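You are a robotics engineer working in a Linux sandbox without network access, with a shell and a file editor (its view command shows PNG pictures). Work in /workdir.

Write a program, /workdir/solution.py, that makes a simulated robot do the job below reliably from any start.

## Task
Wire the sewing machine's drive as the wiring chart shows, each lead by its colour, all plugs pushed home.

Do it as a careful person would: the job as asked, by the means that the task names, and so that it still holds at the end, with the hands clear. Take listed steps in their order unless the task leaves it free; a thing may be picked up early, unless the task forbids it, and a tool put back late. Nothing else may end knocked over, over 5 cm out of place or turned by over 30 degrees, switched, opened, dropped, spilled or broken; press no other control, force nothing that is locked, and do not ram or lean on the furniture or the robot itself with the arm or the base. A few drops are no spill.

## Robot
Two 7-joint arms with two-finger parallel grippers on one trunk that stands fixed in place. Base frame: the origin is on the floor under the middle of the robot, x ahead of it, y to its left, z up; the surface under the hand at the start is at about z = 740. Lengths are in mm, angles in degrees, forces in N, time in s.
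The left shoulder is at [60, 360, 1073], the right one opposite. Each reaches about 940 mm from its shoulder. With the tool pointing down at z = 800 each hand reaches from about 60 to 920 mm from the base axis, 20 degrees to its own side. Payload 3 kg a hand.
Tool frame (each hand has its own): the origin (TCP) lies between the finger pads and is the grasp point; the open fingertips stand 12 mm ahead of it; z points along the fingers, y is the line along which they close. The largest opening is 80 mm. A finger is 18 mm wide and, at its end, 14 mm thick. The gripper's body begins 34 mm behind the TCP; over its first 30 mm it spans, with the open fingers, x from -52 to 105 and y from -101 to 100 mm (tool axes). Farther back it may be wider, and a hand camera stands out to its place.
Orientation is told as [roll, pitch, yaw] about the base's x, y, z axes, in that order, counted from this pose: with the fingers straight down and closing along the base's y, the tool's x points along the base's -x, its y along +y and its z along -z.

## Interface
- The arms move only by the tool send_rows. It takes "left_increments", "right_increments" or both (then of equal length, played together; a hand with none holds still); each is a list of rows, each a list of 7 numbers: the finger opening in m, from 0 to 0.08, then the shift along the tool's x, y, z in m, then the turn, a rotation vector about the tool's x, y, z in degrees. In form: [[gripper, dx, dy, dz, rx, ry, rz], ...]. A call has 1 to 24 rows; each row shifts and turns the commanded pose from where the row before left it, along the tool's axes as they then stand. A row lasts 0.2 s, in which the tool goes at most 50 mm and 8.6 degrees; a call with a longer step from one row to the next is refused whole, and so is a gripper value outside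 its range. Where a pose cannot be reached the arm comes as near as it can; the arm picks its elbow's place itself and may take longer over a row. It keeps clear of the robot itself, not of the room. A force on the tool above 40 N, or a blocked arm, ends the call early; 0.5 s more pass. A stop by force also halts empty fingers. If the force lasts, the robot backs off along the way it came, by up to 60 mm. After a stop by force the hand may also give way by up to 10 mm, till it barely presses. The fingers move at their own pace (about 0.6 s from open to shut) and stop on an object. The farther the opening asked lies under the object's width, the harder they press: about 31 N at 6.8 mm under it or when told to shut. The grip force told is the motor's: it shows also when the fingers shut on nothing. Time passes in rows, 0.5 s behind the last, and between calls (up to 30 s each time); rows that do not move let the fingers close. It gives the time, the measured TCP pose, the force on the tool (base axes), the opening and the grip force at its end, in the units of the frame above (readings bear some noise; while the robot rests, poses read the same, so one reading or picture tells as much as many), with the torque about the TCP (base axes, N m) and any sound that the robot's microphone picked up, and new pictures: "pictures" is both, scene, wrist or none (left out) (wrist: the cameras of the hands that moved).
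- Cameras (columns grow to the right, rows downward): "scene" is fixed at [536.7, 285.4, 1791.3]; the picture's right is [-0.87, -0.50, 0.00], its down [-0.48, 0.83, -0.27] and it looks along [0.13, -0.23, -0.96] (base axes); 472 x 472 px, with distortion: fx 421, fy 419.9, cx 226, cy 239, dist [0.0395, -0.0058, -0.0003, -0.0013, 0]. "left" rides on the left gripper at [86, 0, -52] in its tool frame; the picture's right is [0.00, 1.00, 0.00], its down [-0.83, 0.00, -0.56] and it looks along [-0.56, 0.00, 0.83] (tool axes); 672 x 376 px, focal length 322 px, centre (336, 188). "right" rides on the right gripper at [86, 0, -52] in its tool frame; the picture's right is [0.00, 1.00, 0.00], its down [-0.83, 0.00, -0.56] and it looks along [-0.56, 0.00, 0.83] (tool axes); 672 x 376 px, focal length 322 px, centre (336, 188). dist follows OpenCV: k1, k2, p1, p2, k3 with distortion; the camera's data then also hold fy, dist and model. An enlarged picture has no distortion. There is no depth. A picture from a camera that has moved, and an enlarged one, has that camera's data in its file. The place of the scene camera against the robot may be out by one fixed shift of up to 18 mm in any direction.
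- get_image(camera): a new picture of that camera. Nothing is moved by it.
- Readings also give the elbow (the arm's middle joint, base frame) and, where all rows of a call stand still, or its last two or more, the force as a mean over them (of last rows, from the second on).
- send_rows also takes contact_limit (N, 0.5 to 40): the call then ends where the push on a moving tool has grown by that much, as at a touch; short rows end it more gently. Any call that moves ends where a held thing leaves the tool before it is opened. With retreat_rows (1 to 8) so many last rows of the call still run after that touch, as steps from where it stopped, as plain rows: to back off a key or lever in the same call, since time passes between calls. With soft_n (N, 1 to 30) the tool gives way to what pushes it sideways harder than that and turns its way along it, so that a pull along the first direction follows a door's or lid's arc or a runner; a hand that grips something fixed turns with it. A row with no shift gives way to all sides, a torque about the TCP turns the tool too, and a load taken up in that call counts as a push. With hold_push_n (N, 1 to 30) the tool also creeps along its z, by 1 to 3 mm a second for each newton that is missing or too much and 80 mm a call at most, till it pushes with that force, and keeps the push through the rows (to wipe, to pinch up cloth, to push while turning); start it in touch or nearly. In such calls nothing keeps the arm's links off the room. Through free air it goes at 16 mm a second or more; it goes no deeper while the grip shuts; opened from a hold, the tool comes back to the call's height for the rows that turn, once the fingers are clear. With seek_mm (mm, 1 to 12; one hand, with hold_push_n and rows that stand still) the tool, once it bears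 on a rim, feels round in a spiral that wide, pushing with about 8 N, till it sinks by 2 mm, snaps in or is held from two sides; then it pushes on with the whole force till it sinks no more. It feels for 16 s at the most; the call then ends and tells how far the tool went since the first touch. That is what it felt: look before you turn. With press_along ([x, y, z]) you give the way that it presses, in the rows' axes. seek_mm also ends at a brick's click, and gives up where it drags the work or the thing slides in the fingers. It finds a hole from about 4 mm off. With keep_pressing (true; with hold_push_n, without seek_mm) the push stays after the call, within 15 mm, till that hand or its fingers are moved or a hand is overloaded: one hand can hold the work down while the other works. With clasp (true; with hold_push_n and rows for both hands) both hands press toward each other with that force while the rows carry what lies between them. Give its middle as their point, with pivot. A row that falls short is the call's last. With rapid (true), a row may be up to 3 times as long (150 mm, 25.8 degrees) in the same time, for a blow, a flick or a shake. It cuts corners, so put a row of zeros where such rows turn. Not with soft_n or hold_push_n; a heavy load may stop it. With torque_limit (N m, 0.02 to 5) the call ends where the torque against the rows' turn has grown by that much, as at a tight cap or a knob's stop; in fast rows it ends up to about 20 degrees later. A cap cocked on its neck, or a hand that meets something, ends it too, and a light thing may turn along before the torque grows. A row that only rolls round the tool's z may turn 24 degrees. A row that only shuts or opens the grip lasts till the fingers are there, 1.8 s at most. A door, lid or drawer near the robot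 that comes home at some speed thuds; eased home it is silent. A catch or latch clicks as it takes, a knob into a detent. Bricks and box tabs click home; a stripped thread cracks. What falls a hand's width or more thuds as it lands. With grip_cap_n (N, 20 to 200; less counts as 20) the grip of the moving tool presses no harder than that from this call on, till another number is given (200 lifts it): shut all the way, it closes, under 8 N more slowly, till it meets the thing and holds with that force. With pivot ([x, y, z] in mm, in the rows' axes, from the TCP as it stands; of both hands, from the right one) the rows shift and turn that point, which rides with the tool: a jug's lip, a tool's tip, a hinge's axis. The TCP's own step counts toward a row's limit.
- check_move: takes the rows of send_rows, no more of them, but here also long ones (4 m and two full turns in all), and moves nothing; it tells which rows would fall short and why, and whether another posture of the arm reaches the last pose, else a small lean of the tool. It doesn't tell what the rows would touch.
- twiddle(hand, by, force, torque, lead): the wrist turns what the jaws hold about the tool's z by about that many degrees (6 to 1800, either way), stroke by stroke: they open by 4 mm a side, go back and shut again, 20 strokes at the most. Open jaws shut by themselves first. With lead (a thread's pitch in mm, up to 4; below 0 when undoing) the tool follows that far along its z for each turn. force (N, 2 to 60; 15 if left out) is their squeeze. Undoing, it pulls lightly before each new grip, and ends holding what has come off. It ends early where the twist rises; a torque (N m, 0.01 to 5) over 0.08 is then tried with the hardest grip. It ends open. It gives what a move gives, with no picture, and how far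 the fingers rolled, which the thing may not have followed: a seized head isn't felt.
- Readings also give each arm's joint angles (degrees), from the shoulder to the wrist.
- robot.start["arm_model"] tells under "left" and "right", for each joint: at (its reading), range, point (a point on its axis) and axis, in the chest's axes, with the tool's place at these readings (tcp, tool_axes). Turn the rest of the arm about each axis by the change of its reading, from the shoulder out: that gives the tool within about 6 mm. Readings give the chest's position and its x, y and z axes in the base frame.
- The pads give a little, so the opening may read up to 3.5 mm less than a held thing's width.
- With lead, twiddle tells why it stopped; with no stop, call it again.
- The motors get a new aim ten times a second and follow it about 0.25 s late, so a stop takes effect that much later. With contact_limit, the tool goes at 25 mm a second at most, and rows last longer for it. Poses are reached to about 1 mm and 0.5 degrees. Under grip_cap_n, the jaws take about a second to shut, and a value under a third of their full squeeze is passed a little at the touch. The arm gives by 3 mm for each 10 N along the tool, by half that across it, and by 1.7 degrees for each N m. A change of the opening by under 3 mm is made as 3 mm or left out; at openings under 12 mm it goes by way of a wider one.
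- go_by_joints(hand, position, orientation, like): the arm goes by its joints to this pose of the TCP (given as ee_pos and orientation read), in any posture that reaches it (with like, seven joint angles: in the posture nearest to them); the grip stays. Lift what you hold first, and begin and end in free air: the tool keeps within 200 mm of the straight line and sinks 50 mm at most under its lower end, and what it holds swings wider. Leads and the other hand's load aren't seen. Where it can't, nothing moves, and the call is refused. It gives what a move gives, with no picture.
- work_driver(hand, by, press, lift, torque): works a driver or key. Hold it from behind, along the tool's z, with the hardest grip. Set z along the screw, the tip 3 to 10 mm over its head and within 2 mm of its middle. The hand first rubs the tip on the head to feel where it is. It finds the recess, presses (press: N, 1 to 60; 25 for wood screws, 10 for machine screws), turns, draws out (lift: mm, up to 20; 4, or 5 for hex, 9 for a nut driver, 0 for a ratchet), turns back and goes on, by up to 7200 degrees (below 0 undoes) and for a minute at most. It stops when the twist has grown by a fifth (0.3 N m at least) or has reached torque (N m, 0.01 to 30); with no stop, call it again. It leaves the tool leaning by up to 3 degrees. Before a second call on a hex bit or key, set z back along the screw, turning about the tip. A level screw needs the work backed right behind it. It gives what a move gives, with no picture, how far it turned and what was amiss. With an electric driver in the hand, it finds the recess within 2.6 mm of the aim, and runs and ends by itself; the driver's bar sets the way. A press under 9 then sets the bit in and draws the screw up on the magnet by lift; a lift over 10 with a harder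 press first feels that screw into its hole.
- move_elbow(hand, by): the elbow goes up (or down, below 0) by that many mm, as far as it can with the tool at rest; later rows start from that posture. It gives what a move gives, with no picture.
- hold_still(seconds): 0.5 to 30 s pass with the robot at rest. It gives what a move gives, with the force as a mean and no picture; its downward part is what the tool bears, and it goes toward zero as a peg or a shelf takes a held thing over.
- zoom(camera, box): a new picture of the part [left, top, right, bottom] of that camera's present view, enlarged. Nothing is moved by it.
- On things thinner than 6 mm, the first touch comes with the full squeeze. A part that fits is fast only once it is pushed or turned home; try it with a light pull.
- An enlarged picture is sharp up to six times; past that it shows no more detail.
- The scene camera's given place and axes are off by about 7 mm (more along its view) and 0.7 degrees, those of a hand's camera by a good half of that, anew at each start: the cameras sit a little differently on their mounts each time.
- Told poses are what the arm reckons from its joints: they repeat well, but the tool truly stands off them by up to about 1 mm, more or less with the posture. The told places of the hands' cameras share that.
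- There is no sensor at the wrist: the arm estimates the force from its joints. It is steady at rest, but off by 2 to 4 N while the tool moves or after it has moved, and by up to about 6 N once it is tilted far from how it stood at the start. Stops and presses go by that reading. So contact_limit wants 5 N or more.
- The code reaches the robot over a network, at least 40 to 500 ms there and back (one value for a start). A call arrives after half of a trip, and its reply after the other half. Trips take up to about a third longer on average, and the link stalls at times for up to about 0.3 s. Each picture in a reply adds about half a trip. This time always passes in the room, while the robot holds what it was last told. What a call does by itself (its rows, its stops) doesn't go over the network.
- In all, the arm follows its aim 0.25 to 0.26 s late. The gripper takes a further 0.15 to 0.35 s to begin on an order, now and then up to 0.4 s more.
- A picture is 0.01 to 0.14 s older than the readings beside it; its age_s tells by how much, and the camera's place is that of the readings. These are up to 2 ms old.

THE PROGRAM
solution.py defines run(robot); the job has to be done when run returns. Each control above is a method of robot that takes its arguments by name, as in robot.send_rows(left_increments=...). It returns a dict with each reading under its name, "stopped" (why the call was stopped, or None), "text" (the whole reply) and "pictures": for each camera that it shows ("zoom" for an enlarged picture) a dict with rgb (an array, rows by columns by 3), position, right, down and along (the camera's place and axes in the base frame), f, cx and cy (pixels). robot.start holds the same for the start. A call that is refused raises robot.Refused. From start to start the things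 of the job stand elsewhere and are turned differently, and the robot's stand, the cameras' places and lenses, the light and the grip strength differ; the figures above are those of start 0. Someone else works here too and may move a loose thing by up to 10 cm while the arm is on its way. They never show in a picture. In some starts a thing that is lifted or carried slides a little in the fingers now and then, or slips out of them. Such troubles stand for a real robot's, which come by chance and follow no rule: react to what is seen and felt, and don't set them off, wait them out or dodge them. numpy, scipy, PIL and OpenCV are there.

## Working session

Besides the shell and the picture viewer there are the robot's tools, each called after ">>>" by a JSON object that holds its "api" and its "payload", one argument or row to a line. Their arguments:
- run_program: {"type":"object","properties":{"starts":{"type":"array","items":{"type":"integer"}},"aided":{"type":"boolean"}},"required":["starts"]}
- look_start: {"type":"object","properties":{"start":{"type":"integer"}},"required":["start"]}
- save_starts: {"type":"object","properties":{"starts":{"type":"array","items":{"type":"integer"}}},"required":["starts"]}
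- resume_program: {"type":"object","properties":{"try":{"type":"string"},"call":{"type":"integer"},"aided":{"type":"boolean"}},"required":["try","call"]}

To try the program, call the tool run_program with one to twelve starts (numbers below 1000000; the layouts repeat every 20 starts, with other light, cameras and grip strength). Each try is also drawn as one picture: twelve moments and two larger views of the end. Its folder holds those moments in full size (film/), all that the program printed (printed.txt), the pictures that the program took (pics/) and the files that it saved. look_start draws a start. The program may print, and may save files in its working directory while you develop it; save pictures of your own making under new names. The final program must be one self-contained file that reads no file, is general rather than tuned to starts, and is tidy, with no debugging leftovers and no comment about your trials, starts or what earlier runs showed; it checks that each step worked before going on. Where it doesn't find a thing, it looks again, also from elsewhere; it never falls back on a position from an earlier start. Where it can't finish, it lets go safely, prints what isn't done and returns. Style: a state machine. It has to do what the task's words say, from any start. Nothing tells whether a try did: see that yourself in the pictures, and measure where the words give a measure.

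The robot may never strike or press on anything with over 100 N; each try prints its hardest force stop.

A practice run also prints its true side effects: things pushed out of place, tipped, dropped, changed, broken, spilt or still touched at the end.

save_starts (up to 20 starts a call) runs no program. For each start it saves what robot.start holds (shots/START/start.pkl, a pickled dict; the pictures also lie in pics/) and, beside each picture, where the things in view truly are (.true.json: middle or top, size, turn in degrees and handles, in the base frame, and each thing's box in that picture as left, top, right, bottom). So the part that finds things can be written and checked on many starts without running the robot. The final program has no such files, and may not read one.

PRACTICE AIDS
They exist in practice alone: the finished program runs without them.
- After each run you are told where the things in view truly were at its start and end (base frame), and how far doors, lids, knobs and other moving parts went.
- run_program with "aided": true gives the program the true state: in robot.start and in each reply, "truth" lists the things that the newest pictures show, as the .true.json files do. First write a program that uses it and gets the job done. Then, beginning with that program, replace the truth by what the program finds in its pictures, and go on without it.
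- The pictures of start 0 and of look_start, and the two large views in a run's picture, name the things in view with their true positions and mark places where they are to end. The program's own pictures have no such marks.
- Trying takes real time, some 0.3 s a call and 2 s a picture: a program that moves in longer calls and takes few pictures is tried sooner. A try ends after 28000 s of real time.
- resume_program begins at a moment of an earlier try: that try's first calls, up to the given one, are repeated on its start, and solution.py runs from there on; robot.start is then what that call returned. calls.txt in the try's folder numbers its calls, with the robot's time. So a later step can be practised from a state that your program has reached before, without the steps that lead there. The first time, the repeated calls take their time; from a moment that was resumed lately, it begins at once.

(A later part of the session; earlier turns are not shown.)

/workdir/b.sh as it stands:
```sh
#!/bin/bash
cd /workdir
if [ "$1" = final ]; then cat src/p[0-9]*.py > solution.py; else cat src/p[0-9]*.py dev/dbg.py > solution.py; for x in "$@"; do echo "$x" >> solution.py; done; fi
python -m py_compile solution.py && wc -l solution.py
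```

```bash
cd /workdir; cat src/p6*.py
```

```text
HOVER = 60.0
PROUD = 2.5
# Places of the camera before the units' faces, out from the control unit's middle and over the table, with the lean.
OUTLOOKS = [(185, 150, 370, -21), (170, 20, 290, -16), (170, 290, 290, -16), (290, 150, 300, 0)]
# Places of the camera for a first sight of the units: ahead of the robot and out to the hand's side.
STANDPOINTS = [(330, 60), (380, 0), (290, 130), (420, 90)]
COLOURS = {name: colour for colour, (_, *names) in CHART.items() for name in names}


@dataclass
class Plan:
    """What to do next: a grasp, and the socket for the plug, or None if it is only to be moved."""
    cost: float
    clutter: Clutter
    grasp: Grasp
    socket: str


class Job:
    """The state machine. Each state is a method that does one step, checks it and returns the next state."""

    def __init__(self, robot):
        self.robot = robot
        self.hand, self.other = Hand(robot, 'right'), Hand(robot, 'left')
        self.bench = None
        self.sockets = {}
        self.checked, self.stuck, self.not_snapped = set(), set(), set()
        self.troubles = self.misses = 0
        self.tries = Counter()
        self.overview = self.maps = self.plugs = None
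        self.clutter = self.grasp = self.socket = self.touch = None

    def run(self):
        state = self.survey
        while state is not None:
            try:
                state = state()
            except (Trouble, self.robot.Refused) as trouble:
                print(f'{state.__name__}: {trouble}')
                self.troubles += 1
                state = self.recover if self.troubles < 30 else self.finish

    def vacant(self, colour):
        """The sockets that a lead has still to go into."""
        return [name for name in CHART[colour][1:] if not self.bench or name not in self.bench.seated]

    def leads(self, hand):
        return [colour for colour, (_, _, unit) in CHART.items() if unit in UNIT_SOCKETS[hand.side]]

    def to_wire(self, hand):
        return [colour for colour in self.leads(hand) if self.vacant(colour) and self.tries[colour] < 16 and hand not in self.stuck]

    def change_hands(self):
        """Gives the turn to the other hand if it has work, so that both sides are wired from the units outward."""
        hands = [self.other, self.hand]
        busy = [hand for hand in hands if self.to_wire(hand)] or [hand for hand in hands[::-1] if hand not in self.checked]
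        if not busy:
            return self.finish
        if busy[0] is self.other:
            self.hand.park()
            self.hand, self.other = hands
        self.misses = 0
        if self.hand not in self.sockets:
            return self.survey
        return self.look if self.to_wire(self.hand) else self.check

    def survey(self):
        """Finds the sockets on this hand's side, and how its camera sits."""
        hand = self.hand
        ahead, out = STANDPOINTS[self.tries[hand] % len(STANDPOINTS)]
        self.tries[hand] += 1
        hand.aim_camera(np.array([ahead, out * hand.side, TABLE + 200]), 0, 25)
        wide = hand.look()
        shift, _ = camera_shift(wide)
        middle, match = find_control_unit(wide.remounted(np.r_[shift, 0, 0, 0]))
        if match < 0.3:
            raise Trouble('the control unit is not seen')
        hand.bench = self.bench or Bench(middle)
        close = []
        for aside in (60, 210, 340):
            hand.aim_camera(middle + [-170, aside * hand.side, 55], 0, 30)
            close.append(hand.look())
        self.sockets[hand], hand.mount = locate_sockets(wide, close, shift, middle, hand.side)
        if self.bench is None:
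            self.bench = hand.bench = Bench(np.mean([self.sockets[hand][number] for number in '123456'], 0))
        return self.look

    def look_down(self, outlook):
        """Takes a picture of the table from above, if the camera can get to that place."""
        before, out, height, lean = outlook
        try:
            self.hand.aim_camera(np.array([self.bench.face - before, self.bench.middle + out * self.hand.side, TABLE + height]), 0, lean)
        except Trouble:
            return False
        self.overview = self.hand.look()
        self.maps = colour_maps(self.overview, self.bench.area)
        return True

    def look(self):
        """Finds the loose plugs from above and chooses one, with the way to take it."""
        if 'pop' in self.hand.heard:
            return self.check
        if not self.to_wire(self.hand):
            return self.change_hands
        plan = self.look_down(OUTLOOKS[self.misses]) and self.choose()
        if plan:
            self.clutter, self.grasp, self.socket, self.misses = plan.clutter, plan.grasp, plan.socket, 0
            return self.approach
        self.misses += 1
        if self.misses < len(OUTLOOKS):
            return self.look
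        self.stuck.add(self.hand)
        return self.change_hands

    def anchors(self, colour):
        """The sockets in which a lead is seated."""
        return [self.bench.seated[name] for name in CHART[colour][1:] if name in self.bench.seated]

    def loose_plugs(self, colour):
        """The plugs of a lead that the overview shows on the table."""
        def is_loose(plug):
            pixel = self.overview.project(plug.middle)
            apart = all(np.linalg.norm(self.overview.project(socket - 20 * X) - pixel) > 18 for socket in self.anchors(colour))
            return apart and plug.placed(20 * X[None])[0, 0] < self.bench.face and plug.match > (0.35 if self.misses else 0.45)

        return list(filter(is_loose, find_plugs(self.overview, self.maps, self.bench.area, colour)))[:len(self.vacant(colour))]

    def tasks(self):
        """The loose plugs on this hand's side, each with its rank and the socket that leaves its cord uncrossed.

        First each lead goes into its other unit, from the outermost inward, which keeps the cords off the loose plugs.
        Then they go into the control unit: those nearest to it first, and late if their loop would cover a loose plug.
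        """
        sockets = self.sockets[self.hand]
        for colour in self.to_wire(self.hand):
            _, number, unit = CHART[colour]
            pair = [plug for plug in self.plugs if plug.colour == colour]
            names = sorted(self.vacant(colour), key=lambda name: sockets[name][1])
            ahead = sum(heading(plug.yaw) for plug in pair)
            for plug, name in zip(sorted(pair, key=lambda plug: np.cross(ahead, plug.middle)[2]), names):
                if len(names) == 2:
                    rank = 40 - 20 * UNIT_SOCKETS[self.hand.side].index(unit) + 60 * (name == number) + 45 * (len(pair) < 2)
                else:
                    loop = slack_loop(sockets[number], sockets[unit])
                    covered = sum(ramp(other.distance(loop).min(), 30, 8) for other in self.plugs if other is not plug)
                    rank = 60 + 15 * ramp(self.bench.face - plug.x, 50, 110) + (self.bench.face - plug.x) / 50 + 4 * covered
                yield rank, plug, name

    def choose(self):
        """The best plan for what the overview shows."""
        self.plugs = [plug for colour in filter(self.vacant, CHART) for plug in self.loose_plugs(colour)]
        best = None
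        for rank, plug, socket in sorted(self.tasks(), key=lambda task: task[0]):
            if best and rank > best.cost:
                break
            plan = self.plan(plug, socket)
            if not (plan and plan.socket):
                plan = self.make_room(plug) or plan
            if plan and (not best or rank + plan.cost < best.cost):
                best = replace(plan, cost=rank + plan.cost)
        return best

    def plan(self, plug, socket):
        """The best way to take a plug that the arm can reach; it keeps its socket only if it is held from behind."""
        clutter, best = Clutter(self.bench, self.overview, self.maps, self.plugs, plug), None
        for hold in ('behind', 'body', 'cord'):
            grasp = next((grasp for grasp in clutter.grasps(hold)[::8] if self.hand.ease(*grasp.pose()) < 6), None)
            if grasp is not None:
                cost = grasp.cost + (4 if socket and hold != 'behind' else 0)
                if best is None or cost < best.cost:
                    best = Plan(cost, clutter, grasp, socket if hold == 'behind' else None)
                if grasp.cost < 5:
                    break
        return best

    def make_room(self, plug):
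        """A plan to move away the plug that hems one near the units in, if there is one."""
        face = self.bench.face
        if face - plug.x > FAR_ENOUGH or self.tries[plug.colour] > 4:
            return None
        places = [plug, replace(plug, x=face - FAR_ENOUGH)]
        for other in sorted(self.plugs, key=lambda other: -other.x):
            gaps = [other.distance(place.placed(place.body())).min() for place in places]
            if other.x < plug.x and (gaps[0] < 24 or gaps[1] < 8):
                plan = self.plan(other, None)
                if plan:
                    plan.clutter.reserved = places
                    return replace(plan, cost=plan.cost + 6)
        return None

    def above(self, grasp):
        """A pose over a grasp that keeps well off the units."""
        point, axes = grasp.pose(grasp.run_in)
        room = self.bench.face - (point + hand_outline(grasp.opening) @ axes.T)[:, 0].max()
        return point + HOVER * Z - max(0, 20 - room) * X, axes

    def approach(self):
        """Looks from close by whether the chosen plug still lies there, and centres the grasp on it."""
        hand, grasp, plug = self.hand, self.grasp, self.grasp.plug
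        seen_before = any(np.linalg.norm(earlier.plug.pose - plug.pose) < 5 for earlier in self.bench.failed)
        self.bench.failed.append(grasp)
        self.checked, self.stuck = set(), set()
        self.tries[plug.colour] += 1
        point, axes = self.above(grasp)
        hand.travel(point + 50 * Z, axes, onward=grasp.pose()[0])
        hand.opening = 1
        hand.line(point, axes, step=12)
        if grasp.hold != 'cord':
            view = hand.look()
            closer = fit_plug(view, colour_maps(view, plug.middle[:2] + [[-90], [90]]), plug)
            across = heading(grasp.yaw + 90)
            off = (closer.middle - plug.middle) @ across
            if closer.match > 0.3 and abs(off) < 4:
                self.grasp = replace(grasp, x=grasp.x + 0.7 * off * across[0], y=grasp.y + 0.7 * off * across[1])
            elif not seen_before:
                raise Trouble(f'the {plug.colour} plug is not where it was seen')
        return self.straddle

    def lower(self, point):
        """Comes straight down to a point, or to just over what is in the way, and tells how far off it stopped."""
        hand = self.hand
        if hand.tcp[2] > point[2] + 48:
            hand.feel(point + 45 * Z)
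        hand.line(point, step=3, contact_limit=8)
        short = np.linalg.norm(hand.tcp - point)
        if hand.stopped:
            hand.shift(0.8 * Z)
        return short

    def straddle(self):
        """Opens the fingers only just above the plug, so that no cord that hangs there gets between them."""
        grasp = self.grasp
        self.hand.feel(grasp.pose(grasp.run_in)[0] + (BODY_SIZES[grasp.plug.kind][1] + 5) * Z)
        self.hand.grip(grasp.opening)
        return self.take

    def take(self):
        """Lowers the fingers round the plug and shuts them."""
        hand, grasp, plug = self.hand, self.grasp, self.grasp.plug
        over = 3.5 if grasp.run_in < 0 else 0
        short = over + self.lower(grasp.pose(grasp.run_in)[0] + over * Z)
        if grasp.run_in and short < 7:
            hand.line(grasp.pose()[0] + max(0.5, short) * Z, step=3, contact_limit=8)
            short = self.lower(grasp.pose()[0])
        if short > 4.5:
            raise Trouble(f'the fingers met something at the {plug.colour} plug')
        hand.shut(plug.width if grasp.hold != 'cord' else 8)
        if hand.width < 1.0:
            raise Trouble(f'the fingers missed the {plug.colour} plug')
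        if self.socket and self.held_squarely():
            return self.carry
        on_its_side = plug.kind == 'flat' and abs(hand.width - BODY_SIZES['flat'][1] + 0.5) < 1.0
        return self.topple if self.socket and on_its_side and self.tries['topple', plug.colour] < 6 else self.move_aside

    def topple(self):
        """Rolls a flat plug that lies on its side, by taking it with the hand tilted one way and tilting it the other."""
        hand, grasp = self.hand, self.grasp
        self.tries['topple', grasp.plug.colour] += 1
        way = (-1) ** self.tries['topple', grasp.plug.colour]
        first, last = [(np.r_[hand.tcp[:2], TABLE + height], turn(heading(grasp.yaw), np.radians(way * tilt))[0] @ tool_axes(grasp.yaw, 10))
                       for tilt, height in ((-17, 22), (24, 26))]
        for point, axes in first, last:
            if clearance(point + hand_outline(26) @ axes.T, self.bench.obstacles()[1:]).min() < 3:
                return self.move_aside
        hand.grip(24)
        hand.feel(*first)
        hand.shut(14)
        hand.feel(*last)
        hand.grip(28)
        hand.feel(grasp.pose()[0] + 10 * Z, grasp.pose()[1])
        self.grasp = replace(grasp, run_in=0)
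        return self.take

    def held_squarely(self):
        return abs(self.hand.width - self.grasp.plug.width + 0.9) < 1.4

    def move_aside(self):
        """Takes the plug, just above the table, to where the hand has room to take it from behind."""
        hand, grasp, plug = self.hand, self.grasp, self.grasp.plug
        spots = self.clutter.spots(grasp, hand.width < plug.width + 2, self.anchors(plug.colour))
        spots.append(replace(grasp, x=max(grasp.x - 40, self.bench.face - 200)))
        self.grasp = next((spot for spot in spots if hand.ease(*spot.pose()) < 6), grasp)
        point, axes = self.grasp.pose()
        lift = 10 if np.linalg.norm(point - hand.tcp) < 60 else 22
        hand.feel(hand.aim[0] + lift * Z)
        hand.feel(point + lift * Z, axes)
        return self.put_down

    def put_down(self):
        """Lays the held plug on the table and lets it go."""
        self.lower(self.grasp.pose()[0] + 0.5 * Z)
        self.hand.grip(min(80, self.hand.width + 9))
        return self.rise

    def rise(self):
        """Takes the empty hand up slowly and stands its fingers upright, so that a cord that has caught there slides off."""
        hand = self.hand
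        yaw = np.degrees(np.arctan2(-hand.axes[0, 1], hand.axes[1, 1]))
        try:
            if hand.tcp[2] < TABLE + 70:
                hand.feel(hand.aim[0] + [-3, 0, 36])
            hand.opening = 40
            clear = np.r_[min(hand.tcp[0], self.bench.face - 125), hand.tcp[1], hand.tcp[2] + 20]
            hand.feel(clear, tool_axes(yaw, 0))
            hand.feel(np.r_[clear[:2], TABLE + 240])
        except Trouble:
            return self.unhook
        seated, self.socket = self.socket, None
        begun = all(len(self.vacant(colour)) < 2 for colour in self.to_wire(hand))
        return self.change_hands if seated and begun and 'pop' not in hand.heard else self.look

    def unhook(self):
        """Slackens the cord that holds the hand down, and swings the fingers to all sides to shed it."""
        hand = self.hand
        self.tries['unhook'] += 1
        if self.tries['unhook'] > 16:
            return self.finish
        aside = (-40, 0, 40, -90)[self.tries['unhook'] % 4] * hand.side
        hand.grip((70, 40, 20)[self.tries['unhook'] % 3])
        low = np.r_[min(hand.tcp[0], self.bench.face - 115), hand.tcp[1] + aside, max(hand.tcp[2] - 60, TABLE + 75)]
        for yaw, lean, tilt in (0, 0, 0), (30, -10, 20), (-30, -10, -20), (0, -20, 0):
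            hand.line(low, turn(heading(yaw), np.radians(tilt))[0] @ tool_axes(yaw, lean), step=6, contact_limit=8)
        hand.shift(40 * Z, step=6, contact_limit=8)
        return self.rise

    def before_socket(self):
        """Where the TCP stands with the held plug's tip 12 mm in front of its socket."""
        plug = self.grasp.plug
        back = HOLD_BACK + BODY_END + TIP_LENGTHS[plug.kind] + 12
        return self.sockets[self.hand][self.socket] + [-back, 0, self.touch[2] - plug.middle[2]]

    def carry(self):
        """Brings the plug in front of its socket, turning it well away from the units."""
        hand, face = self.hand, self.bench.face
        self.touch = hand.tcp
        before, axes = self.before_socket() + 8 * Z, tool_axes(0, self.grasp.lean)
        hand.feel(hand.aim[0] + [-3, 0, 40])
        hand.feel(np.r_[min(hand.tcp[0], face - 140), hand.tcp[1], before[2] + 25])
        hand.feel(before + [-35, 0, 25], axes)
        with suppress(Trouble):
            hand.travel(*hand.aim, slack=35, onward=before + [25, 0, -8])
        hand.feel(before + [-3, 0, 14])
        hand.feel(before)
        if not self.held_squarely():
            raise Trouble(f'the {self.grasp.plug.colour} plug has slipped')
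        return self.touch_face

    def touch_face(self):
        """Touches the unit just above the socket, which tells how far the tip stands out of the fingers."""
        hand, before = self.hand, self.before_socket()
        hand.push(5, speed=1.0)
        touched, self.touch = bool(hand.stopped), np.r_[hand.tcp[0], before[1:]]
        if not touched or self.bench.face - hand.tcp[0] < TIP_LENGTHS[self.grasp.plug.kind] + 15:
            return self.take_back
        hand.shift(-5 * X)
        hand.line(self.touch - 5 * X, step=4)
        hand.shift(2.5 * X)
        hand.rest = hand.force
        return self.enter

    def depth(self):
        return self.hand.tcp[0] - self.touch[0]

    def enter(self):
        """Brings the tip into the socket, feeling round for it if it bears on the rim."""
        hand = self.hand
        hand.heard.discard('snap')
        hand.push(8, speed=0.8)
        if self.depth() < 1.8:
            hand.seek(14)
        return self.push_home if self.depth() > 1.8 else self.take_back

    def push_home(self):
        """Presses the plug home, and lets it go."""
        hand = self.hand
        hand.press(28, self.bench.face - 17)
        hand.grip(self.grasp.plug.width + 6)
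        self.bench.seated[self.socket] = self.sockets[hand][self.socket]
        self.bench.failed.clear()
        return self.rise if 'snap' in hand.heard else self.push_from_behind

    def take_back(self):
        """Draws a plug that will not go in away from its socket, to lay it down where it lay."""
        hand = self.hand
        point, axes = self.grasp.pose()
        hand.shift(-15 * X, step=4)
        hand.feel(hand.aim[0] + [-30, 0, 30])
        hand.feel(np.r_[min(point[0], self.bench.face - 140), point[1], hand.aim[0][2]], axes)
        hand.feel(*self.above(replace(self.grasp, run_in=0)))
        self.socket = None
        return self.put_down

    def push_from_behind(self):
        """Pushes on the back of the plug's body, with the fingers either side of its sleeve."""
        hand, axes = self.hand, tool_axes(0, LEAN)
        home = self.sockets[hand][self.socket] + [-2 * BODY_END - 13.8, 0, 5]
        hand.feel(home - 11 * X, axes)
        hand.grip(8.5)
        hand.shift(2 * X)
        hand.rest = hand.force
        hand.press(32, home[0] + 4)
        hand.grip(20)
        if 'snap' in hand.heard:
            self.not_snapped.discard(self.socket)
        elif not self.tries[self.socket]:
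            self.not_snapped.add(self.socket)
        return self.rise

    def gaps(self):
        """How far each plug on this hand's side stands proud, from several places if in doubt; infinite if it is gone."""
        sockets = self.sockets[self.hand]
        gaps = {name: np.inf for name in self.bench.seated if COLOURS[name] in self.leads(self.hand)}
        for outlook in OUTLOOKS[:3]:
            if any(gap > PROUD for gap in gaps.values()) and self.look_down(outlook):
                for name in gaps:
                    plug = fit_seated(self.overview, self.maps, COLOURS[name], sockets[name])
                    if plug.match > 0.25:
                        gaps[name] = min(gaps[name], sockets[name][0] - BODY_END - plug.x)
        return gaps

    def check(self):
        """Looks whether the plugs on this hand's side sit home."""
        self.hand.heard.discard('pop')
        gaps = self.gaps()
        for name, gap in gaps.items():
            if gap == np.inf:
                del self.bench.seated[name]
                self.not_snapped.discard(name)
        for name, gap in gaps.items():
            if gap < np.inf and (gap > PROUD or name in self.not_snapped) and self.tries[name] < 2:
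                self.tries[name] += 1
                self.socket = name
                return self.reach_behind
        self.checked.add(self.hand)
        return self.look

    def reach_behind(self):
        """Comes down behind a plug that stands proud, with the fingers either side of its cord."""
        hand = self.hand
        hand.travel(self.sockets[hand][self.socket] + [-56, 0, 60], tool_axes(0, LEAN))
        hand.grip(24)
        hand.heard.discard('snap')
        return self.push_from_behind

    def let_go(self):
        """Lays down whatever is held."""
        hand = self.hand
        self.socket = None
        if hand.opening == 0 and hand.width > 1:
            hand.line(np.r_[min(hand.tcp[0], self.bench.face - 110), hand.aim[0][1:]], step=5, contact_limit=8)
            hand.line(np.r_[hand.aim[0][:2], TABLE + 17], step=5, contact_limit=8)
        if hand.opening < 12:
            hand.grip(min(80, hand.width + 9))

    def recover(self):
        """Gets the hand empty and clear after a step has failed."""
        if self.hand not in self.sockets:
            return self.survey
        self.let_go()
        if self.hand.tcp[2] < TABLE + 230:
            return self.rise
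        self.hand.line(np.r_[self.bench.face - 200, self.hand.tcp[1], TABLE + 290], step=20, contact_limit=10)
        return self.look

    def finish(self):
        """Leaves the hand empty and clear, and tells what is not done."""
        try:
            self.let_go()
            self.hand.shift(max(0, TABLE + 240 - self.hand.tcp[2]) * Z, contact_limit=15)
            self.hand.park()
        except (Trouble, self.robot.Refused) as trouble:
            print(f'finish: {trouble}')
        for colour in CHART:
            for name in self.vacant(colour):
                print(f'not done: the {colour} lead is not in the socket {name}')
        for name in self.not_snapped:
            print(f'not done: the plug in the socket {name} has not snapped home')


def run(robot):
    Job(robot).run()
```

```bash
cd /workdir; cat dev/dbg.py dev/ed.py dev/s dev/s.py dev/l.sh dev/at.py dev/mkres.py dev/x.py; ls runs
```

```text
import pickle, time, builtins, traceback
np.set_printoptions(precision=1, suppress=True, linewidth=200)
_log = open('log.txt', 'w'); _n = [0]; _T = [0.0]; _job = [None]; _state = ['']; _calls = [0]
def log(*a): builtins.print('%6.1f c%d' % (_T[0], _calls[0]), *a, file=_log, flush=True)
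def print(*a): log('PRINT', *a)
def _plug(p): return p and '%s(%.1f %.1f %.0f m%.2f)' % (p.colour, p.x, p.y, p.yaw, p.match)
def _g(g): return g and '%s %s (%.0f %.0f %.0f) sk%.0f ln%.0f op%.0f%s c%.1f' % (_plug(g.plug), g.hold.upper(), g.x, g.y, g.yaw, g.skew, g.lean, g.opening, ' RUN%d' % g.run_in if g.run_in else '', g.cost)
class _Robot:
    def __init__(s, r): s.r = r; s.start = r.start; s.Refused = r.Refused; s.truth = None
    def __getattr__(s, name):
        def call(**kw):
            try: rep = getattr(s.r, name)(**kw)
            except s.Refused as e: _calls[0] += 1; log('   REFUSED', name, e); raise
            _calls[0] += 1
            _T[0] = rep.get('t', _T[0]); s.truth = rep.get('truth')
            h = kw.get('hand') or ('left' if 'left_increments' in kw else 'right')
            if name == 'check_move' and 'short' in rep['text']: log('    SHORT', rep['text'][:200])
            if h + '_ee_pos' in rep:
                opt = {k: v for k, v in kw.items() if k in ('contact_limit', 'hold_push_n', 'seek_mm', 'seconds')}
                extra = [l for l in rep['text'].split('\n') if l and not l.startswith(('t:', 'left_', 'right_', 'chest', 'stops so far')) and 'joints allow' not in l]
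                extra = [l.replace('the force on the tool changed by as much as was asked', 'touch').split('; the commanded')[0].replace('(the readings are from after the stop)', '').replace(' hand)', ')') for l in extra]
                log('   ', name[:4], h[0], opt or '', rep[h + '_ee_pos'], rep[h + '_orientation'], 'F', rep[h + '_ft_force'], *(('T', rep[h + '_ft_torque']) if rep['stopped'] else ()), 'w', rep[h + '_grip_width'], rep[h + '_finger_force'], 'J', np.round(rep[h + '_joint angles']).astype(int), '|'.join(extra)[:400])
            return rep
        return call
def keep(name, view, **extra):
    _n[0] += 1
    j = _job[0]
    d = dict(view.__dict__, truth=j.robot.truth, tcp=j.hand.tcp, tool=j.hand.axes, width=j.hand.width, sockets=j.sockets.get(j.hand), seated=dict(j.bench.seated) if j.bench else {}, socket=j.socket,
             plug=j.grasp and dict(j.grasp.plug.__dict__), hand=j.hand.name, mount=j.hand.mount, call=_calls[0], **extra)
    pickle.dump(d, open('%03d_%s.pkl' % (_n[0], name), 'wb')); log('    pic %03d_%s' % (_n[0], name))
_look = Hand.look
def _look2(self, *a, **k):
    v = _look(self, *a, **k); keep(_state[0], v); return v
Hand.look = _look2
EXTRA_AFTER = ()
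_gaps = Job.gaps
def _gaps2(self):
    g = _gaps(self); log('  NOTE gaps', ' '.join('%s:%.1f' % (k[:3], v) for k, v in g.items())); return g
Job.gaps = _gaps2
def _wrap(name):
    f = getattr(Job, name)
    def g(self):
        _state[0] = name; log('STATE', name, self.hand.name); t = time.process_time(); c0 = _calls[0]; z0 = self.hand.tcp[2] - TABLE
        r = f(self)
        if name == 'look':
            log('  plugs', *[_plug(p) for p in self.plugs or []])
            log('  grasp', _g(self.grasp) + ' %s' % self.socket if r.__name__ == 'approach' else '-> ' + r.__name__, 'cpu %.1f' % (time.process_time() - t))
        if name == 'move_aside': log('  NOTE spot', _g(self.grasp).split(') ', 1)[1], 'w', self.hand.width)
        if name == 'survey': log('  sockets', self.sockets[self.hand], self.hand.mount)
        if name == 'take': log('  NOTE took w %.1f dz %.1f' % (self.hand.width, self.hand.tcp[2] - self.grasp.pose()[0][2]), r.__name__)
        if name == 'touch_face': log('  NOTE face hold %.1f' % (self.sockets[self.hand][self.socket][0] - self.touch[0] - TIP_LENGTHS[self.grasp.plug.kind] - BODY_END), r.__name__)
        if name in ('enter', 'push_home'): log('  NOTE', name, 'n%d' % (_calls[0] - c0), self.hand.tcp - self.touch, 'snap' * ('snap' in self.hand.heard))
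        if name == 'push_from_behind': log('  NOTE behind', self.hand.tcp - self.sockets[self.hand][self.socket], 'snap' * ('snap' in self.hand.heard))
        if name == 'unhook': log('  NOTE UNHOOK c%d z%d' % (c0, z0))
        if name == 'topple': log('  NOTE topple', r.__name__)
        if name in EXTRA_AFTER: _state[0] = 'after_' + name; self.hand.look()
        return r
    g.__name__ = name; setattr(Job, name, g)
for _s in ('change_hands survey look approach take move_aside put_down rise carry touch_face enter push_home take_back push_from_behind reach_behind check recover finish topple unhook straddle').split():
    if hasattr(Job, _s): _wrap(_s)
def run(robot):
    pickle.dump({k: robot.start[k] for k in ('arm_model', 'chest position')}, open('model.pk', 'wb'))
    j = _job[0] = Job(_Robot(robot))
    try: j.run()
    except Exception: log(traceback.format_exc()); raise
    builtins.print('END t=%d' % _T[0], 'vacant', [n for c in CHART for n in j.vacant(c)], 'tries', sum(j.tries[c] for c in CHART), 'troubles', j.troubles)
H,P,J,D,S4,S3,S0=['/workdir/'+p for p in ('src/p2_hand.py','src/p5_plan.py','src/p6_job.py','dev/dbg.py','src/p4_plugs.py','src/p3_sockets.py','src/p0_head.py')]
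def sub(path, a, b):
    s=open(path).read(); assert s.count(a)==1,(path,a,s.count(a)); open(path,'w').write(s.replace(a,b))
def between(path, a, b, new):
    s=open(path).read(); assert s.count(a)==1,(path,a,s.count(a)); i=s.index(a); j=s.index(b,i) if b else len(s); open(path,'w').write(s[:i]+new+s[j:])
#!/bin/bash
python /workdir/dev/s.py "$1" | sed -E 's/( !!c[0-9]+ rise: HELD( <[^>]*>)?){3,}/ RISE-HELD…/; s/ \|E n1 [0-9.]+ \|P n[0-9] [0-9.]+(\([^)]*\))? snap/ ok/; s/the (left|right) hand has no free way to/NOWAY/g; s/( REF){2,}/ REF…/' | cut -c1-${2:-190}
import re,sys,glob
for run in sorted(f for p in sys.argv[1].split(',') for f in glob.glob('/workdir/runs/'+p)):
    print('==',run.split('/')[-1]); line=''; sock=None; F=Y=0
    for l in open(run+'/log.txt'):
        l=re.sub(r' +',' ',l.strip()); t=l.split(' ')[0].split('.')[0]; c=l.split(' ')[1] if ' ' in l else ''
        if ' sockets {' in l and not F:
            m=re.search(r"'3': array\(\[ ?([-\d.]+) ?, +([-\d.]+)",l); F,Y=float(m[1]),float(m[2])-19.5; print('F %.0f Y %.0f'%(F,Y))
        m=re.search(r' grasp (\w+)\((\S+) (\S+) (\S+) m(\S+)\) (\w+) \([^)]*\) (.*) cpu',l)
        if m:
            if line: print(line)
            line='%s %s %s d%.0f y%.0f %s° %s %s'%(t,c,m[1],F-float(m[2]),float(m[3])-Y,m[4],m[6].replace('BEHIND',''),m[7].replace('ln30 ','').replace('sk0 ',''))
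        elif 'NOTE spot' in l:
            m=re.search(r'\((\S+) (\S+) (\S+)\).* c(\S+)',l); line+=' |to d%.0f y%.0f %s° c%s'%(F-float(m[1]),float(m[2])-Y,m[3],m[4])
        elif 'NOTE' in l:
            x=l.split('NOTE ')[1]
            x=re.sub(r'took w (\S+) dz (\S+) \w+',lambda m:'w'+m[1]+(' dz'+m[2] if abs(float(m[2]))>1 else ''),x).replace('face hold ','h').replace(' enter','').replace('push_home','P').replace('enter','E')
            x=re.sub(r'\[ ?(\S+) +(\S+) +(\S+?) ?\]',lambda m:m[1]+('(%s,%s)'%(m[2],m[3]) if max(abs(float(m[2])),abs(float(m[3])))>1.2 else ''),x)
            if not x.startswith('P n0'): line+=' |'+x
        elif 'PRINT' in l: line+=' !!'+c+' '+re.sub(r'the (left|right) hand is held up at .*','HELD',l.split('PRINT ')[1]).replace('the fingers met something at the ','met ').replace('plug is not where it was seen','moved')
        elif 'SHORT' in l: line+=' SHORT'
        elif 'REFUSED' in l: line+=' REF'
        elif 'Error' in l: line+=' !!'+l[:150]
        else:
            for k in re.findall(r'limit at \d+|pop|thud|left the tool|blocked',l): line+=' <'+c+' '+k+'>'
    print(line)
#!/bin/bash
awk -v a=$2 -v b=$3 '{n=substr($2,2)+0; if (n>=a && n<=b) print}' /workdir/runs/$1/log.txt | grep -v -E "plugs |pic " | sed -E "$( [ -z "$4" ] && echo 's/J \[[^]]*\]//;') s/ +/ /g; s/\{'contact_limit': ([0-9]+)\}/L\1/; s/, / /g; s/send //; s/stopped in row/row/; s/\((left|right)\)//; s/^ ?[0-9.]+ //" | cut -c1-220
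# usage: at.py RUN:CALL[:n] ... : the last n (2) pictures before each call
exec(open('/workdir/dev/lib.py').read())
ims=[];labels=[];cols=int(os.environ.get('C',3));z=float(os.environ.get('Z',0.85))
for a in sys.argv[1:]:
    p=a.split(':'); run=glob.glob('/workdir/runs/'+p[0].replace('_','_start') if 'start' not in p[0] else '/workdir/runs/'+p[0])[0]; n=int(p[2]) if len(p)>2 else 2
    pics=[(l.split()[3],l.split()[1]) for l in open(run+'/log.txt') if ' pic ' in l and int(l.split()[1][1:])<=int(p[1])][-n:]
    for f,c in pics:
        ims.append(cv2.resize(load(f'{run}/{f}.pkl').rgb[::-1,::-1],None,fx=z,fy=z,interpolation=cv2.INTER_AREA)); labels.append(f'{p[0]} {c} {f[4:]}')
mont(ims,cols,labels=labels)
# usage: mkres.py RUN CALL bodyfile : builds solution.py that resumes with the job's state; bodyfile defines go(j)
import sys,re,pickle,glob,os,subprocess,numpy as np
run,call,body=sys.argv[1],int(sys.argv[2]),open(sys.argv[3]).read()
d='/workdir/runs/'+run
m=pickle.load(open(d+'/model.pk' if os.path.exists(d+'/model.pk') else '/workdir/shots/%s/start.pkl'%run.split('start')[1],'rb'))
model={k:m[k] for k in ('arm_model','chest position')}
sockets={};mounts={};seated={};hand='right'
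for l in open(d+'/log.txt'):
    w=l.split()
    if len(w)<3 or not w[1].startswith('c'): continue
    if int(w[1][1:])>call: break
    if w[2]=='STATE': hand=w[4]
    if w[2]=='pic':
        p=pickle.load(open(d+'/'+w[3]+'.pkl','rb'))
        if p['sockets']: sockets[p['hand']]={k:v.tolist() for k,v in p['sockets'].items()}; mounts[p['hand']]=p['mount'].tolist()
        seated={k:v.tolist() for k,v in p['seated'].items()}; sock=p['socket']
    if w[2]=='NOTE' and w[3]=='push_home': seated[sock]=sockets[hand][sock]
subprocess.run(['/workdir/b.sh'])
open('/workdir/solution.py','a').write(f'''
{body}
def run(robot):
    r = _Robot(robot); r.start = dict(robot.start, **{model!r})
    j = _job[0] = Job(r)
    if {hand!r} == 'left': j.hand, j.other = j.other, j.hand
    for h in j.hand, j.other:
        if h.name in {sockets!r}:
            j.sockets[h] = {{k: np.array(v) for k, v in {sockets!r}[h.name].items()}}; h.mount = np.array({mounts!r}[h.name])
        h.opening = 0 if r.start[h.name + '_finger_force'] > 15 else h.width
    j.bench = j.hand.bench = j.other.bench = Bench(np.mean([j.sockets[j.hand][n] for n in '123456'], 0))
    j.bench.seated = {{k: np.array(v) for k, v in {seated!r}.items()}}
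    try: go(j)
    except Exception: log(traceback.format_exc()); builtins.print(traceback.format_exc()[-300:])
def run_from(j, state):
    j.survey, first = state, j.survey
    def once():
        j.survey = first; return state()
    once.__name__ = state.__name__; j.survey = once; j.run()
    builtins.print('END t=%d' % _T[0], 'vacant', [n for c in CHART for n in j.vacant(c)], 'troubles', j.troubles)
def spy(j, target, place):
    o = j.other; d = target - place
    yaw = np.degrees(np.arctan2(d[1], d[0])); lean = np.degrees(np.arctan2(np.hypot(d[0], d[1]), -d[2])) - 34
    o.aim_camera(place, yaw, lean); return o.look()
''')
def run(robot):
    j = _job[0] = Job(_Robot(robot)); j.hand, j.other = j.other, j.hand; j.other.park(); h = j.hand
    def pick():
        j.look_down(OUTLOOKS[0]); j.plugs = [p for c in CHART for p in j.loose_plugs(c)]
        plug = min([p for p in j.plugs if p.colour == 'green'], key=lambda p: p.x)
        plan = j.plan(plug, '3'); j.clutter, j.grasp, j.socket = plan.clutter, plan.grasp, '3'
        j.approach(); j.straddle(); j.lower(j.grasp.pose()[0]); h.shut(17); log('  NOTE w', h.width)
    def roll(way, a, b, ha, hb):
        g = j.grasp
        first, last = [(np.r_[g.x, g.y, TABLE + height], turn(heading(g.yaw), np.radians(way * tilt))[0] @ tool_axes(g.yaw, 10)) for tilt, height in ((-a, ha), (b, hb))]
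        h.grip(24); h.feel(*first); h.shut(14); h.look(); h.feel(*last); h.look(); h.grip(28); h.look()
        h.feel(g.pose()[0] + 10 * Z, g.pose()[1]); j.lower(g.pose()[0]); h.shut(17); log('  NOTE w', h.width); builtins.print(h.width)
    j.survey(); pick()
    j.grasp = replace(j.grasp, y=j.grasp.y); h.feel(h.aim[0] + 10 * Z); j.grasp = replace(j.grasp, x=j.grasp.x - 15, y=j.grasp.y - 50); h.feel(j.grasp.pose()[0] + 10 * Z); j.lower(j.grasp.pose()[0])
    n = 0
    for k in range(5):
        w = h.width
        roll(1, 17, 24 + 6 * (k > 0) + 6 * (k > 2), 20.5, 24 + 8 * (k > 0) + 9 * (k > 2))
        n += abs(h.width - w) > 1.5
        if n == 2: break
    log('  NOTE turned', n); builtins.print('turned', n)
    s = j.carry
    while s.__name__ not in ('rise', 'take_back'): s = s()
    h.look(); builtins.print(s.__name__, h.heard)
002_start1
003_start0
004_start0
005_start0
006_start0
007_start0
008_start0
009_start3
010_start0
010_start1
010_start2
010_start3
011_start0
011_start1
011_start2
011_start3
011_start4
011_start5
011_start6
011_start7
011_start8
011_start9
012_start0
012_start1
012_start2
012_start3
013_start1
013_start3
013_start4
013_start5
013_start6
013_start7
013_start8
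013_start9
014_start0
014_start1
014_start3
015_start0
016_start0
016_start1
016_start2
016_start3
017_start0
018_start0
018_start2
018_start3
018_start4
018_start5
018_start6
019_start3
020_start5
021_start0
022_start0
023_start5
024_start11
```

```bash
cd /workdir; ls runs/024_start11; tail -25 runs/024_start11/log.txt | cut -c1-260; nproc; free -g
```

```text
001_survey.pkl
002_survey.pkl
003_survey.pkl
004_survey.pkl
005_survey.pkl
006_approach.pkl
007_straddle.pkl
calls.txt
film
film.png
log.txt
pics
printed.txt
solution.py
  20.6 c10     go_b l  [575.0, 290.3, 827.0] [0.2, -30.0, -0.2] F [0.5, -2.1, 1.9] w 80.1 0.2 J [ 24  24 -15 148   1 -21  11] 
  20.6 c11     pic 004_survey
  20.6 c11   sockets {'1': array([645.5,  47.9, 773.2]), '2': array([645.5,   8.9, 773.2]), '3': array([645.5, -30.2, 773.2]), '4': array([645.5, -69.3, 773.2]), '5': array([ 645.5, -108.5,  773.2]), '6': array([ 645.5, -147.2,  773.2]), 'encoder': array([645.
  23.9 c12     go_b l  [548.6, 195.2, 928.7] [-6.3, -1.2, 2.6] F [-0.3, 0.4, 1.4] w 80.1 0.1 J [ -3   6  21 136   6  35  15] 
  26.0 c13     go_b l  [522.9, 100.5, 1030.3] [-0.2, 20.8, -0.2] F [-0.4, -0.3, -0.1] w 80.1 0.0 J [-18  15  48 109   0  79  30] 
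  26.0 c14     pic 005_survey
  26.0 c14 STATE approach left
  32.1 c15     go_b l  [398.3, 10.2, 864.7] [0.3, -30.1, -70.2] F [-1.0, -1.5, 4.1] w 80.1 0.1 J [-12  21  51 155  -4 -13 -32] 
  33.9 c16     send l  [398.5, 10.0, 815.2] [0.0, -30.2, -70.2] F [0.3, 0.0, 5.7] w 0.0 19.7 J [  1  29  39 152  -1 -20 -37] 
  33.9 c17     pic 006_approach
  33.9 c17 STATE straddle left
  37.3 c19     send l {'contact_limit': 10} [398.1, 9.9, 773.6] [0.1, -30.2, -70.2] F [0.1, 0.9, 6.1] w 0.0 19.6 J [  5  38  35 149   4 -25 -44] 
  38.7 c20     send l  [398.1, 9.7, 773.9] [0.1, -30.2, -70.2] F [0.1, 1.0, 6.2] w 23.0 0.1 J [  5  38  35 149   4 -25 -44] 
  41.0 c21     send l {'contact_limit': 8} [398.0, 10.3, 755.1] [0.1, -30.2, -70.2] F [-1.8, -2.4, 5.9] w 23.0 0.1 J [  6  41  33 148   4 -27 -46] 
  42.9 c22     send l  [398.0, 10.4, 755.0] [0.1, -30.2, -70.2] F [-1.8, -2.4, 6.0] w 16.5 22.6 J [  6  41  33 148   4 -27 -46] 
  42.9 c22   NOTE w 16.5
  44.5 c24     send l {'contact_limit': 10} [397.8, 9.5, 764.8] [0.0, -30.1, -70.2] F [-1.1, -1.4, 0.6] w 16.5 22.7 J [  6  39  34 148   4 -26 -45] 
  47.8 c26     send l {'contact_limit': 10} [383.1, -40.1, 765.2] [0.1, -30.1, -70.2] F [-0.6, 0.2, 4.6] w 16.5 23.1 J [ 16  40  32 144  10 -26 -43] 
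  49.4 c27     send l {'contact_limit': 8} [382.9, -40.2, 755.2] [0.1, -30.2, -70.2] F [-1.3, -2.5, 4.0] w 16.5 22.9 J [ 16  42  32 143  10 -27 -44] 
  51.4 c28     send l  [382.8, -40.1, 755.3] [0.1, -30.1, -70.2] F [-1.4, -2.3, 4.1] w 24.4 0.2 J [ 16  42  32 143  10 -27 -43] 
  53.6 c30     send l {'contact_limit': 10} [382.2, -39.7, 760.4] [-17.0, -9.3, -67.2] F [-2.8, -2.3, 3.1] w 24.4 0.0 J [ 17  34  29 133  13  16 -39] 
  56.2 c31     send l  [384.5, -39.8, 763.3] [-17.1, -9.4, -66.9] F [0.3, 2.1, 7.1] w 16.2 23.3 J [ 17  34  30 133  13  16 -39] 
  56.2 c32     pic 007_straddle
  59.3 c34     send l {'contact_limit': 10} [384.2, -38.8, 763.5] [8.8, -9.8, -71.3] F [2.0, -0.6, -0.5] T [0.04, 0.13, -0.2] w 16.0 22.8 J [ 64  30 -12 139   0   0 -15] stopped in row 6 (left): touch
  60.7 c35     send l {'contact_limit': 7} [382.3, -39.6, 762.8] [15.0, -9.4, -72.5] F [2.1, 0.7, 1.6] T [0.0, 0.15, -0.27] w 16.0 22.7 J [ 79  33 -24 140  -1  -3 -10] stopped in row 3 (left): touch
2
               total        used        free      shared  buff/cache   available
Mem:               3           0           3           0           0           3
Swap:              0           0           0
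```

```bash
cd /workdir; cat dev/lib.py; cat dev/show.py; cat shots/0/pics/*scene*.true.json 2>/dev/null | head -80; ls shots/0 shots/0/pics
```

```text
import pickle, glob, json, time, sys, os
for _f in sorted(glob.glob('/workdir/src/p[0-9]*.py')): exec(compile(open(_f).read(), _f, 'exec'))
np.set_printoptions(precision=1, suppress=True, linewidth=200)
def load(f):
    d = pickle.load(open(f, 'rb'))
    v = View(*[d[k] for k in ('rgb', 'place', 'axes', 'focal', 'centre')]); v.extra = d
    return v
def mont(ims, cols, out='/workdir/v/m.png', labels=None):
    h = max(i.shape[0] for i in ims); w = max(i.shape[1] for i in ims)
    W = np.zeros((h * ((len(ims) + cols - 1) // cols), w * cols, 3), np.uint8)
    for k, i in enumerate(ims):
        i = np.nan_to_num(i)
        if i.ndim == 2: i = np.dstack([i] * 3)
        i = np.ascontiguousarray(np.clip(i, 0, 255).astype(np.uint8))
        if labels: cv2.putText(i, str(labels[k]), (3, 14), cv2.FONT_HERSHEY_SIMPLEX, 0.5, (255, 0, 255), 1)
        W[k // cols * h:k // cols * h + i.shape[0], k % cols * w:k % cols * w + i.shape[1]] = i
    cv2.imwrite(out, W[..., ::-1])
exec(open('/workdir/dev/lib.py').read())
run, pat = sys.argv[1], sys.argv[2]
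fs = sorted(f for p in pat.split(',') for f in glob.glob(f'/workdir/runs/{run}/{p}.pkl'))
a = sys.argv[3:] + [None] * 4
if a[0]: fs = eval('fs[%s]' % a[0])
cols = int(a[1] or 3); z = float(a[2] or 0.75); crop = eval(a[3]) if a[3] else (0, 0, 10000, 10000)
mont([cv2.resize(load(f).rgb[crop[1]:crop[3], crop[0]:crop[2]], None, fx=z, fy=z, interpolation=cv2.INTER_AREA if z < 1 else cv2.INTER_CUBIC) for f in fs], cols, labels=[f.split('/')[-2][-2:] + ' ' + os.path.basename(f)[:-4] for f in fs])
{"time_s": 0.0, "things": [{"name": "red lead", "centre": [710.0, 291.0, 743.0], "corners": [[673.0, 181.0, 749.0], [706.0, 167.0, 749.0], [737.0, 397.0, 742.0], [712.0, 401.0, 742.0]], "top_z": 749.0, "box": [127, 275, 196, 359]}, {"name": "red plug", "centre": [697.0, 145.0, 749.0], "size": [18.0, 18.0, 51.0], "yaw": -23.0, "tilt": 90, "foot_top_z": [740.0, 758.0], "box": [187, 263, 204, 277]}, {"name": "red plug", "centre": [664.0, 159.0, 749.0], "size": [18.0, 18.0, 51.0], "yaw": -23.0, "tilt": 90, "foot_top_z": [739.0, 759.0], "box": [195, 274, 213, 288]}, {"name": "yellow lead", "centre": [574.0, 377.0, 744.0], "corners": [[548.0, 483.0, 743.0], [571.0, 258.0, 747.0], [606.0, 258.0, 747.0], [575.0, 482.0, 742.0]], "top_z": 747.0, "box": [165, 328, 217, 428]}, {"name": "yellow plug", "centre": [609.0, 234.0, 747.0], "size": [17.0, 14.0, 51.0], "yaw": 8.0, "tilt": 90, "foot_top_z": [740.0, 754.0], "box": [203, 308, 214, 329]}, {"name": "yellow plug", "centre": [573.0, 235.0, 747.0], "size": [17.0, 14.0, 51.0], "yaw": 5.0, "tilt": 90, "foot_top_z": [740.0, 754.0], "box": [215, 315, 227, 335]}, {"name": "green lead", "centre": [541.0, 336.0, 743.0], "corners": [[501.0, 222.0, 747.0], [536.0, 215.0, 747.0], [575.0, 439.0, 742.0], [549.0, 440.0, 742.0]], "top_z": 747.0, "box": [176, 326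, 248, 409]}, {"name": "green plug", "centre": [532.0, 192.0, 747.0], "size": [17.0, 14.0, 51.0], "yaw": -9.0, "tilt": 90, "foot_top_z": [740.0, 754.0], "box": [236, 309, 251, 328]}, {"name": "green plug", "centre": [497.0, 199.0, 747.0], "size": [17.0, 14.0, 51.0], "yaw": -9.0, "tilt": 90, "foot_top_z": [740.0, 754.0], "box": [248, 319, 263, 337]}, {"name": "blue lead", "centre": [617.0, -113.0, 744.0], "corners": [[550.0, -197.0, 742.0], [574.0, -213.0, 742.0], [690.0, -22.0, 747.0], [657.0, 7.0, 747.0]], "top_z": 747.0, "box": [231, 178, 308, 232]}, {"name": "blue plug", "centre": [700.0, 0.0, 747.0], "size": [17.0, 14.0, 51.0], "yaw": -24.0, "tilt": 90, "foot_top_z": [740.0, 754.0], "box": [214, 216, 231, 229]}, {"name": "blue plug", "centre": [668.0, 28.0, 747.0], "size": [17.0, 14.0, 51.0], "yaw": -28.0, "tilt": 90, "foot_top_z": [740.0, 754.0], "box": [219, 231, 237, 243]}, {"name": "black lead", "centre": [601.0, -60.0, 744.0], "corners": [[574.0, 59.0, 746.0], [597.0, -168.0, 751.0], [626.0, -161.0, 745.0], [611.0, 59.0, 746.0]], "top_z": 751.0, "box": [241, 183, 289, 264]}, {"name": "black plug", "centre": [609.0, 80.0, 746.0], "size": [13.0, 13.0, 48.0], "yaw": 6.0, "tilt": 90, "foot_top_z": [739.0, 754.0], "box": [233, 256, 243, 274]}, {"name": "black plug", "centre": [573.0, 81.0, 746.0], "size": [13.0, 13.0, 48.0], "yaw": 1.0, "tilt": 90, "foot_top_z": [739.0, 754.0], "box": [245, 263, 256, 280]}, {"name": "white lead", "centre": [481.0, -168.0, 743.0], "corners": [[437.0, -265.0, 742.0], [467.0, -274.0, 742.0], [532.0, -58.0, 746.0], [497.0, -48.0, 746.0]], "top_z": 746.0, "box": [290, 178, 357, 243]}]}shots/0:
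pics
start.pkl

shots/0/pics:
000_left.json
000_left.png
000_left.true.json
000_right.json
000_right.png
000_right.true.json
000_scene.json
000_scene.png
000_scene.true.json
```

```bash
cd /workdir; mkdir -p v/src025; cp src/*.py v/src025/; ./b.sh
```

```text
1437 solution.py
```

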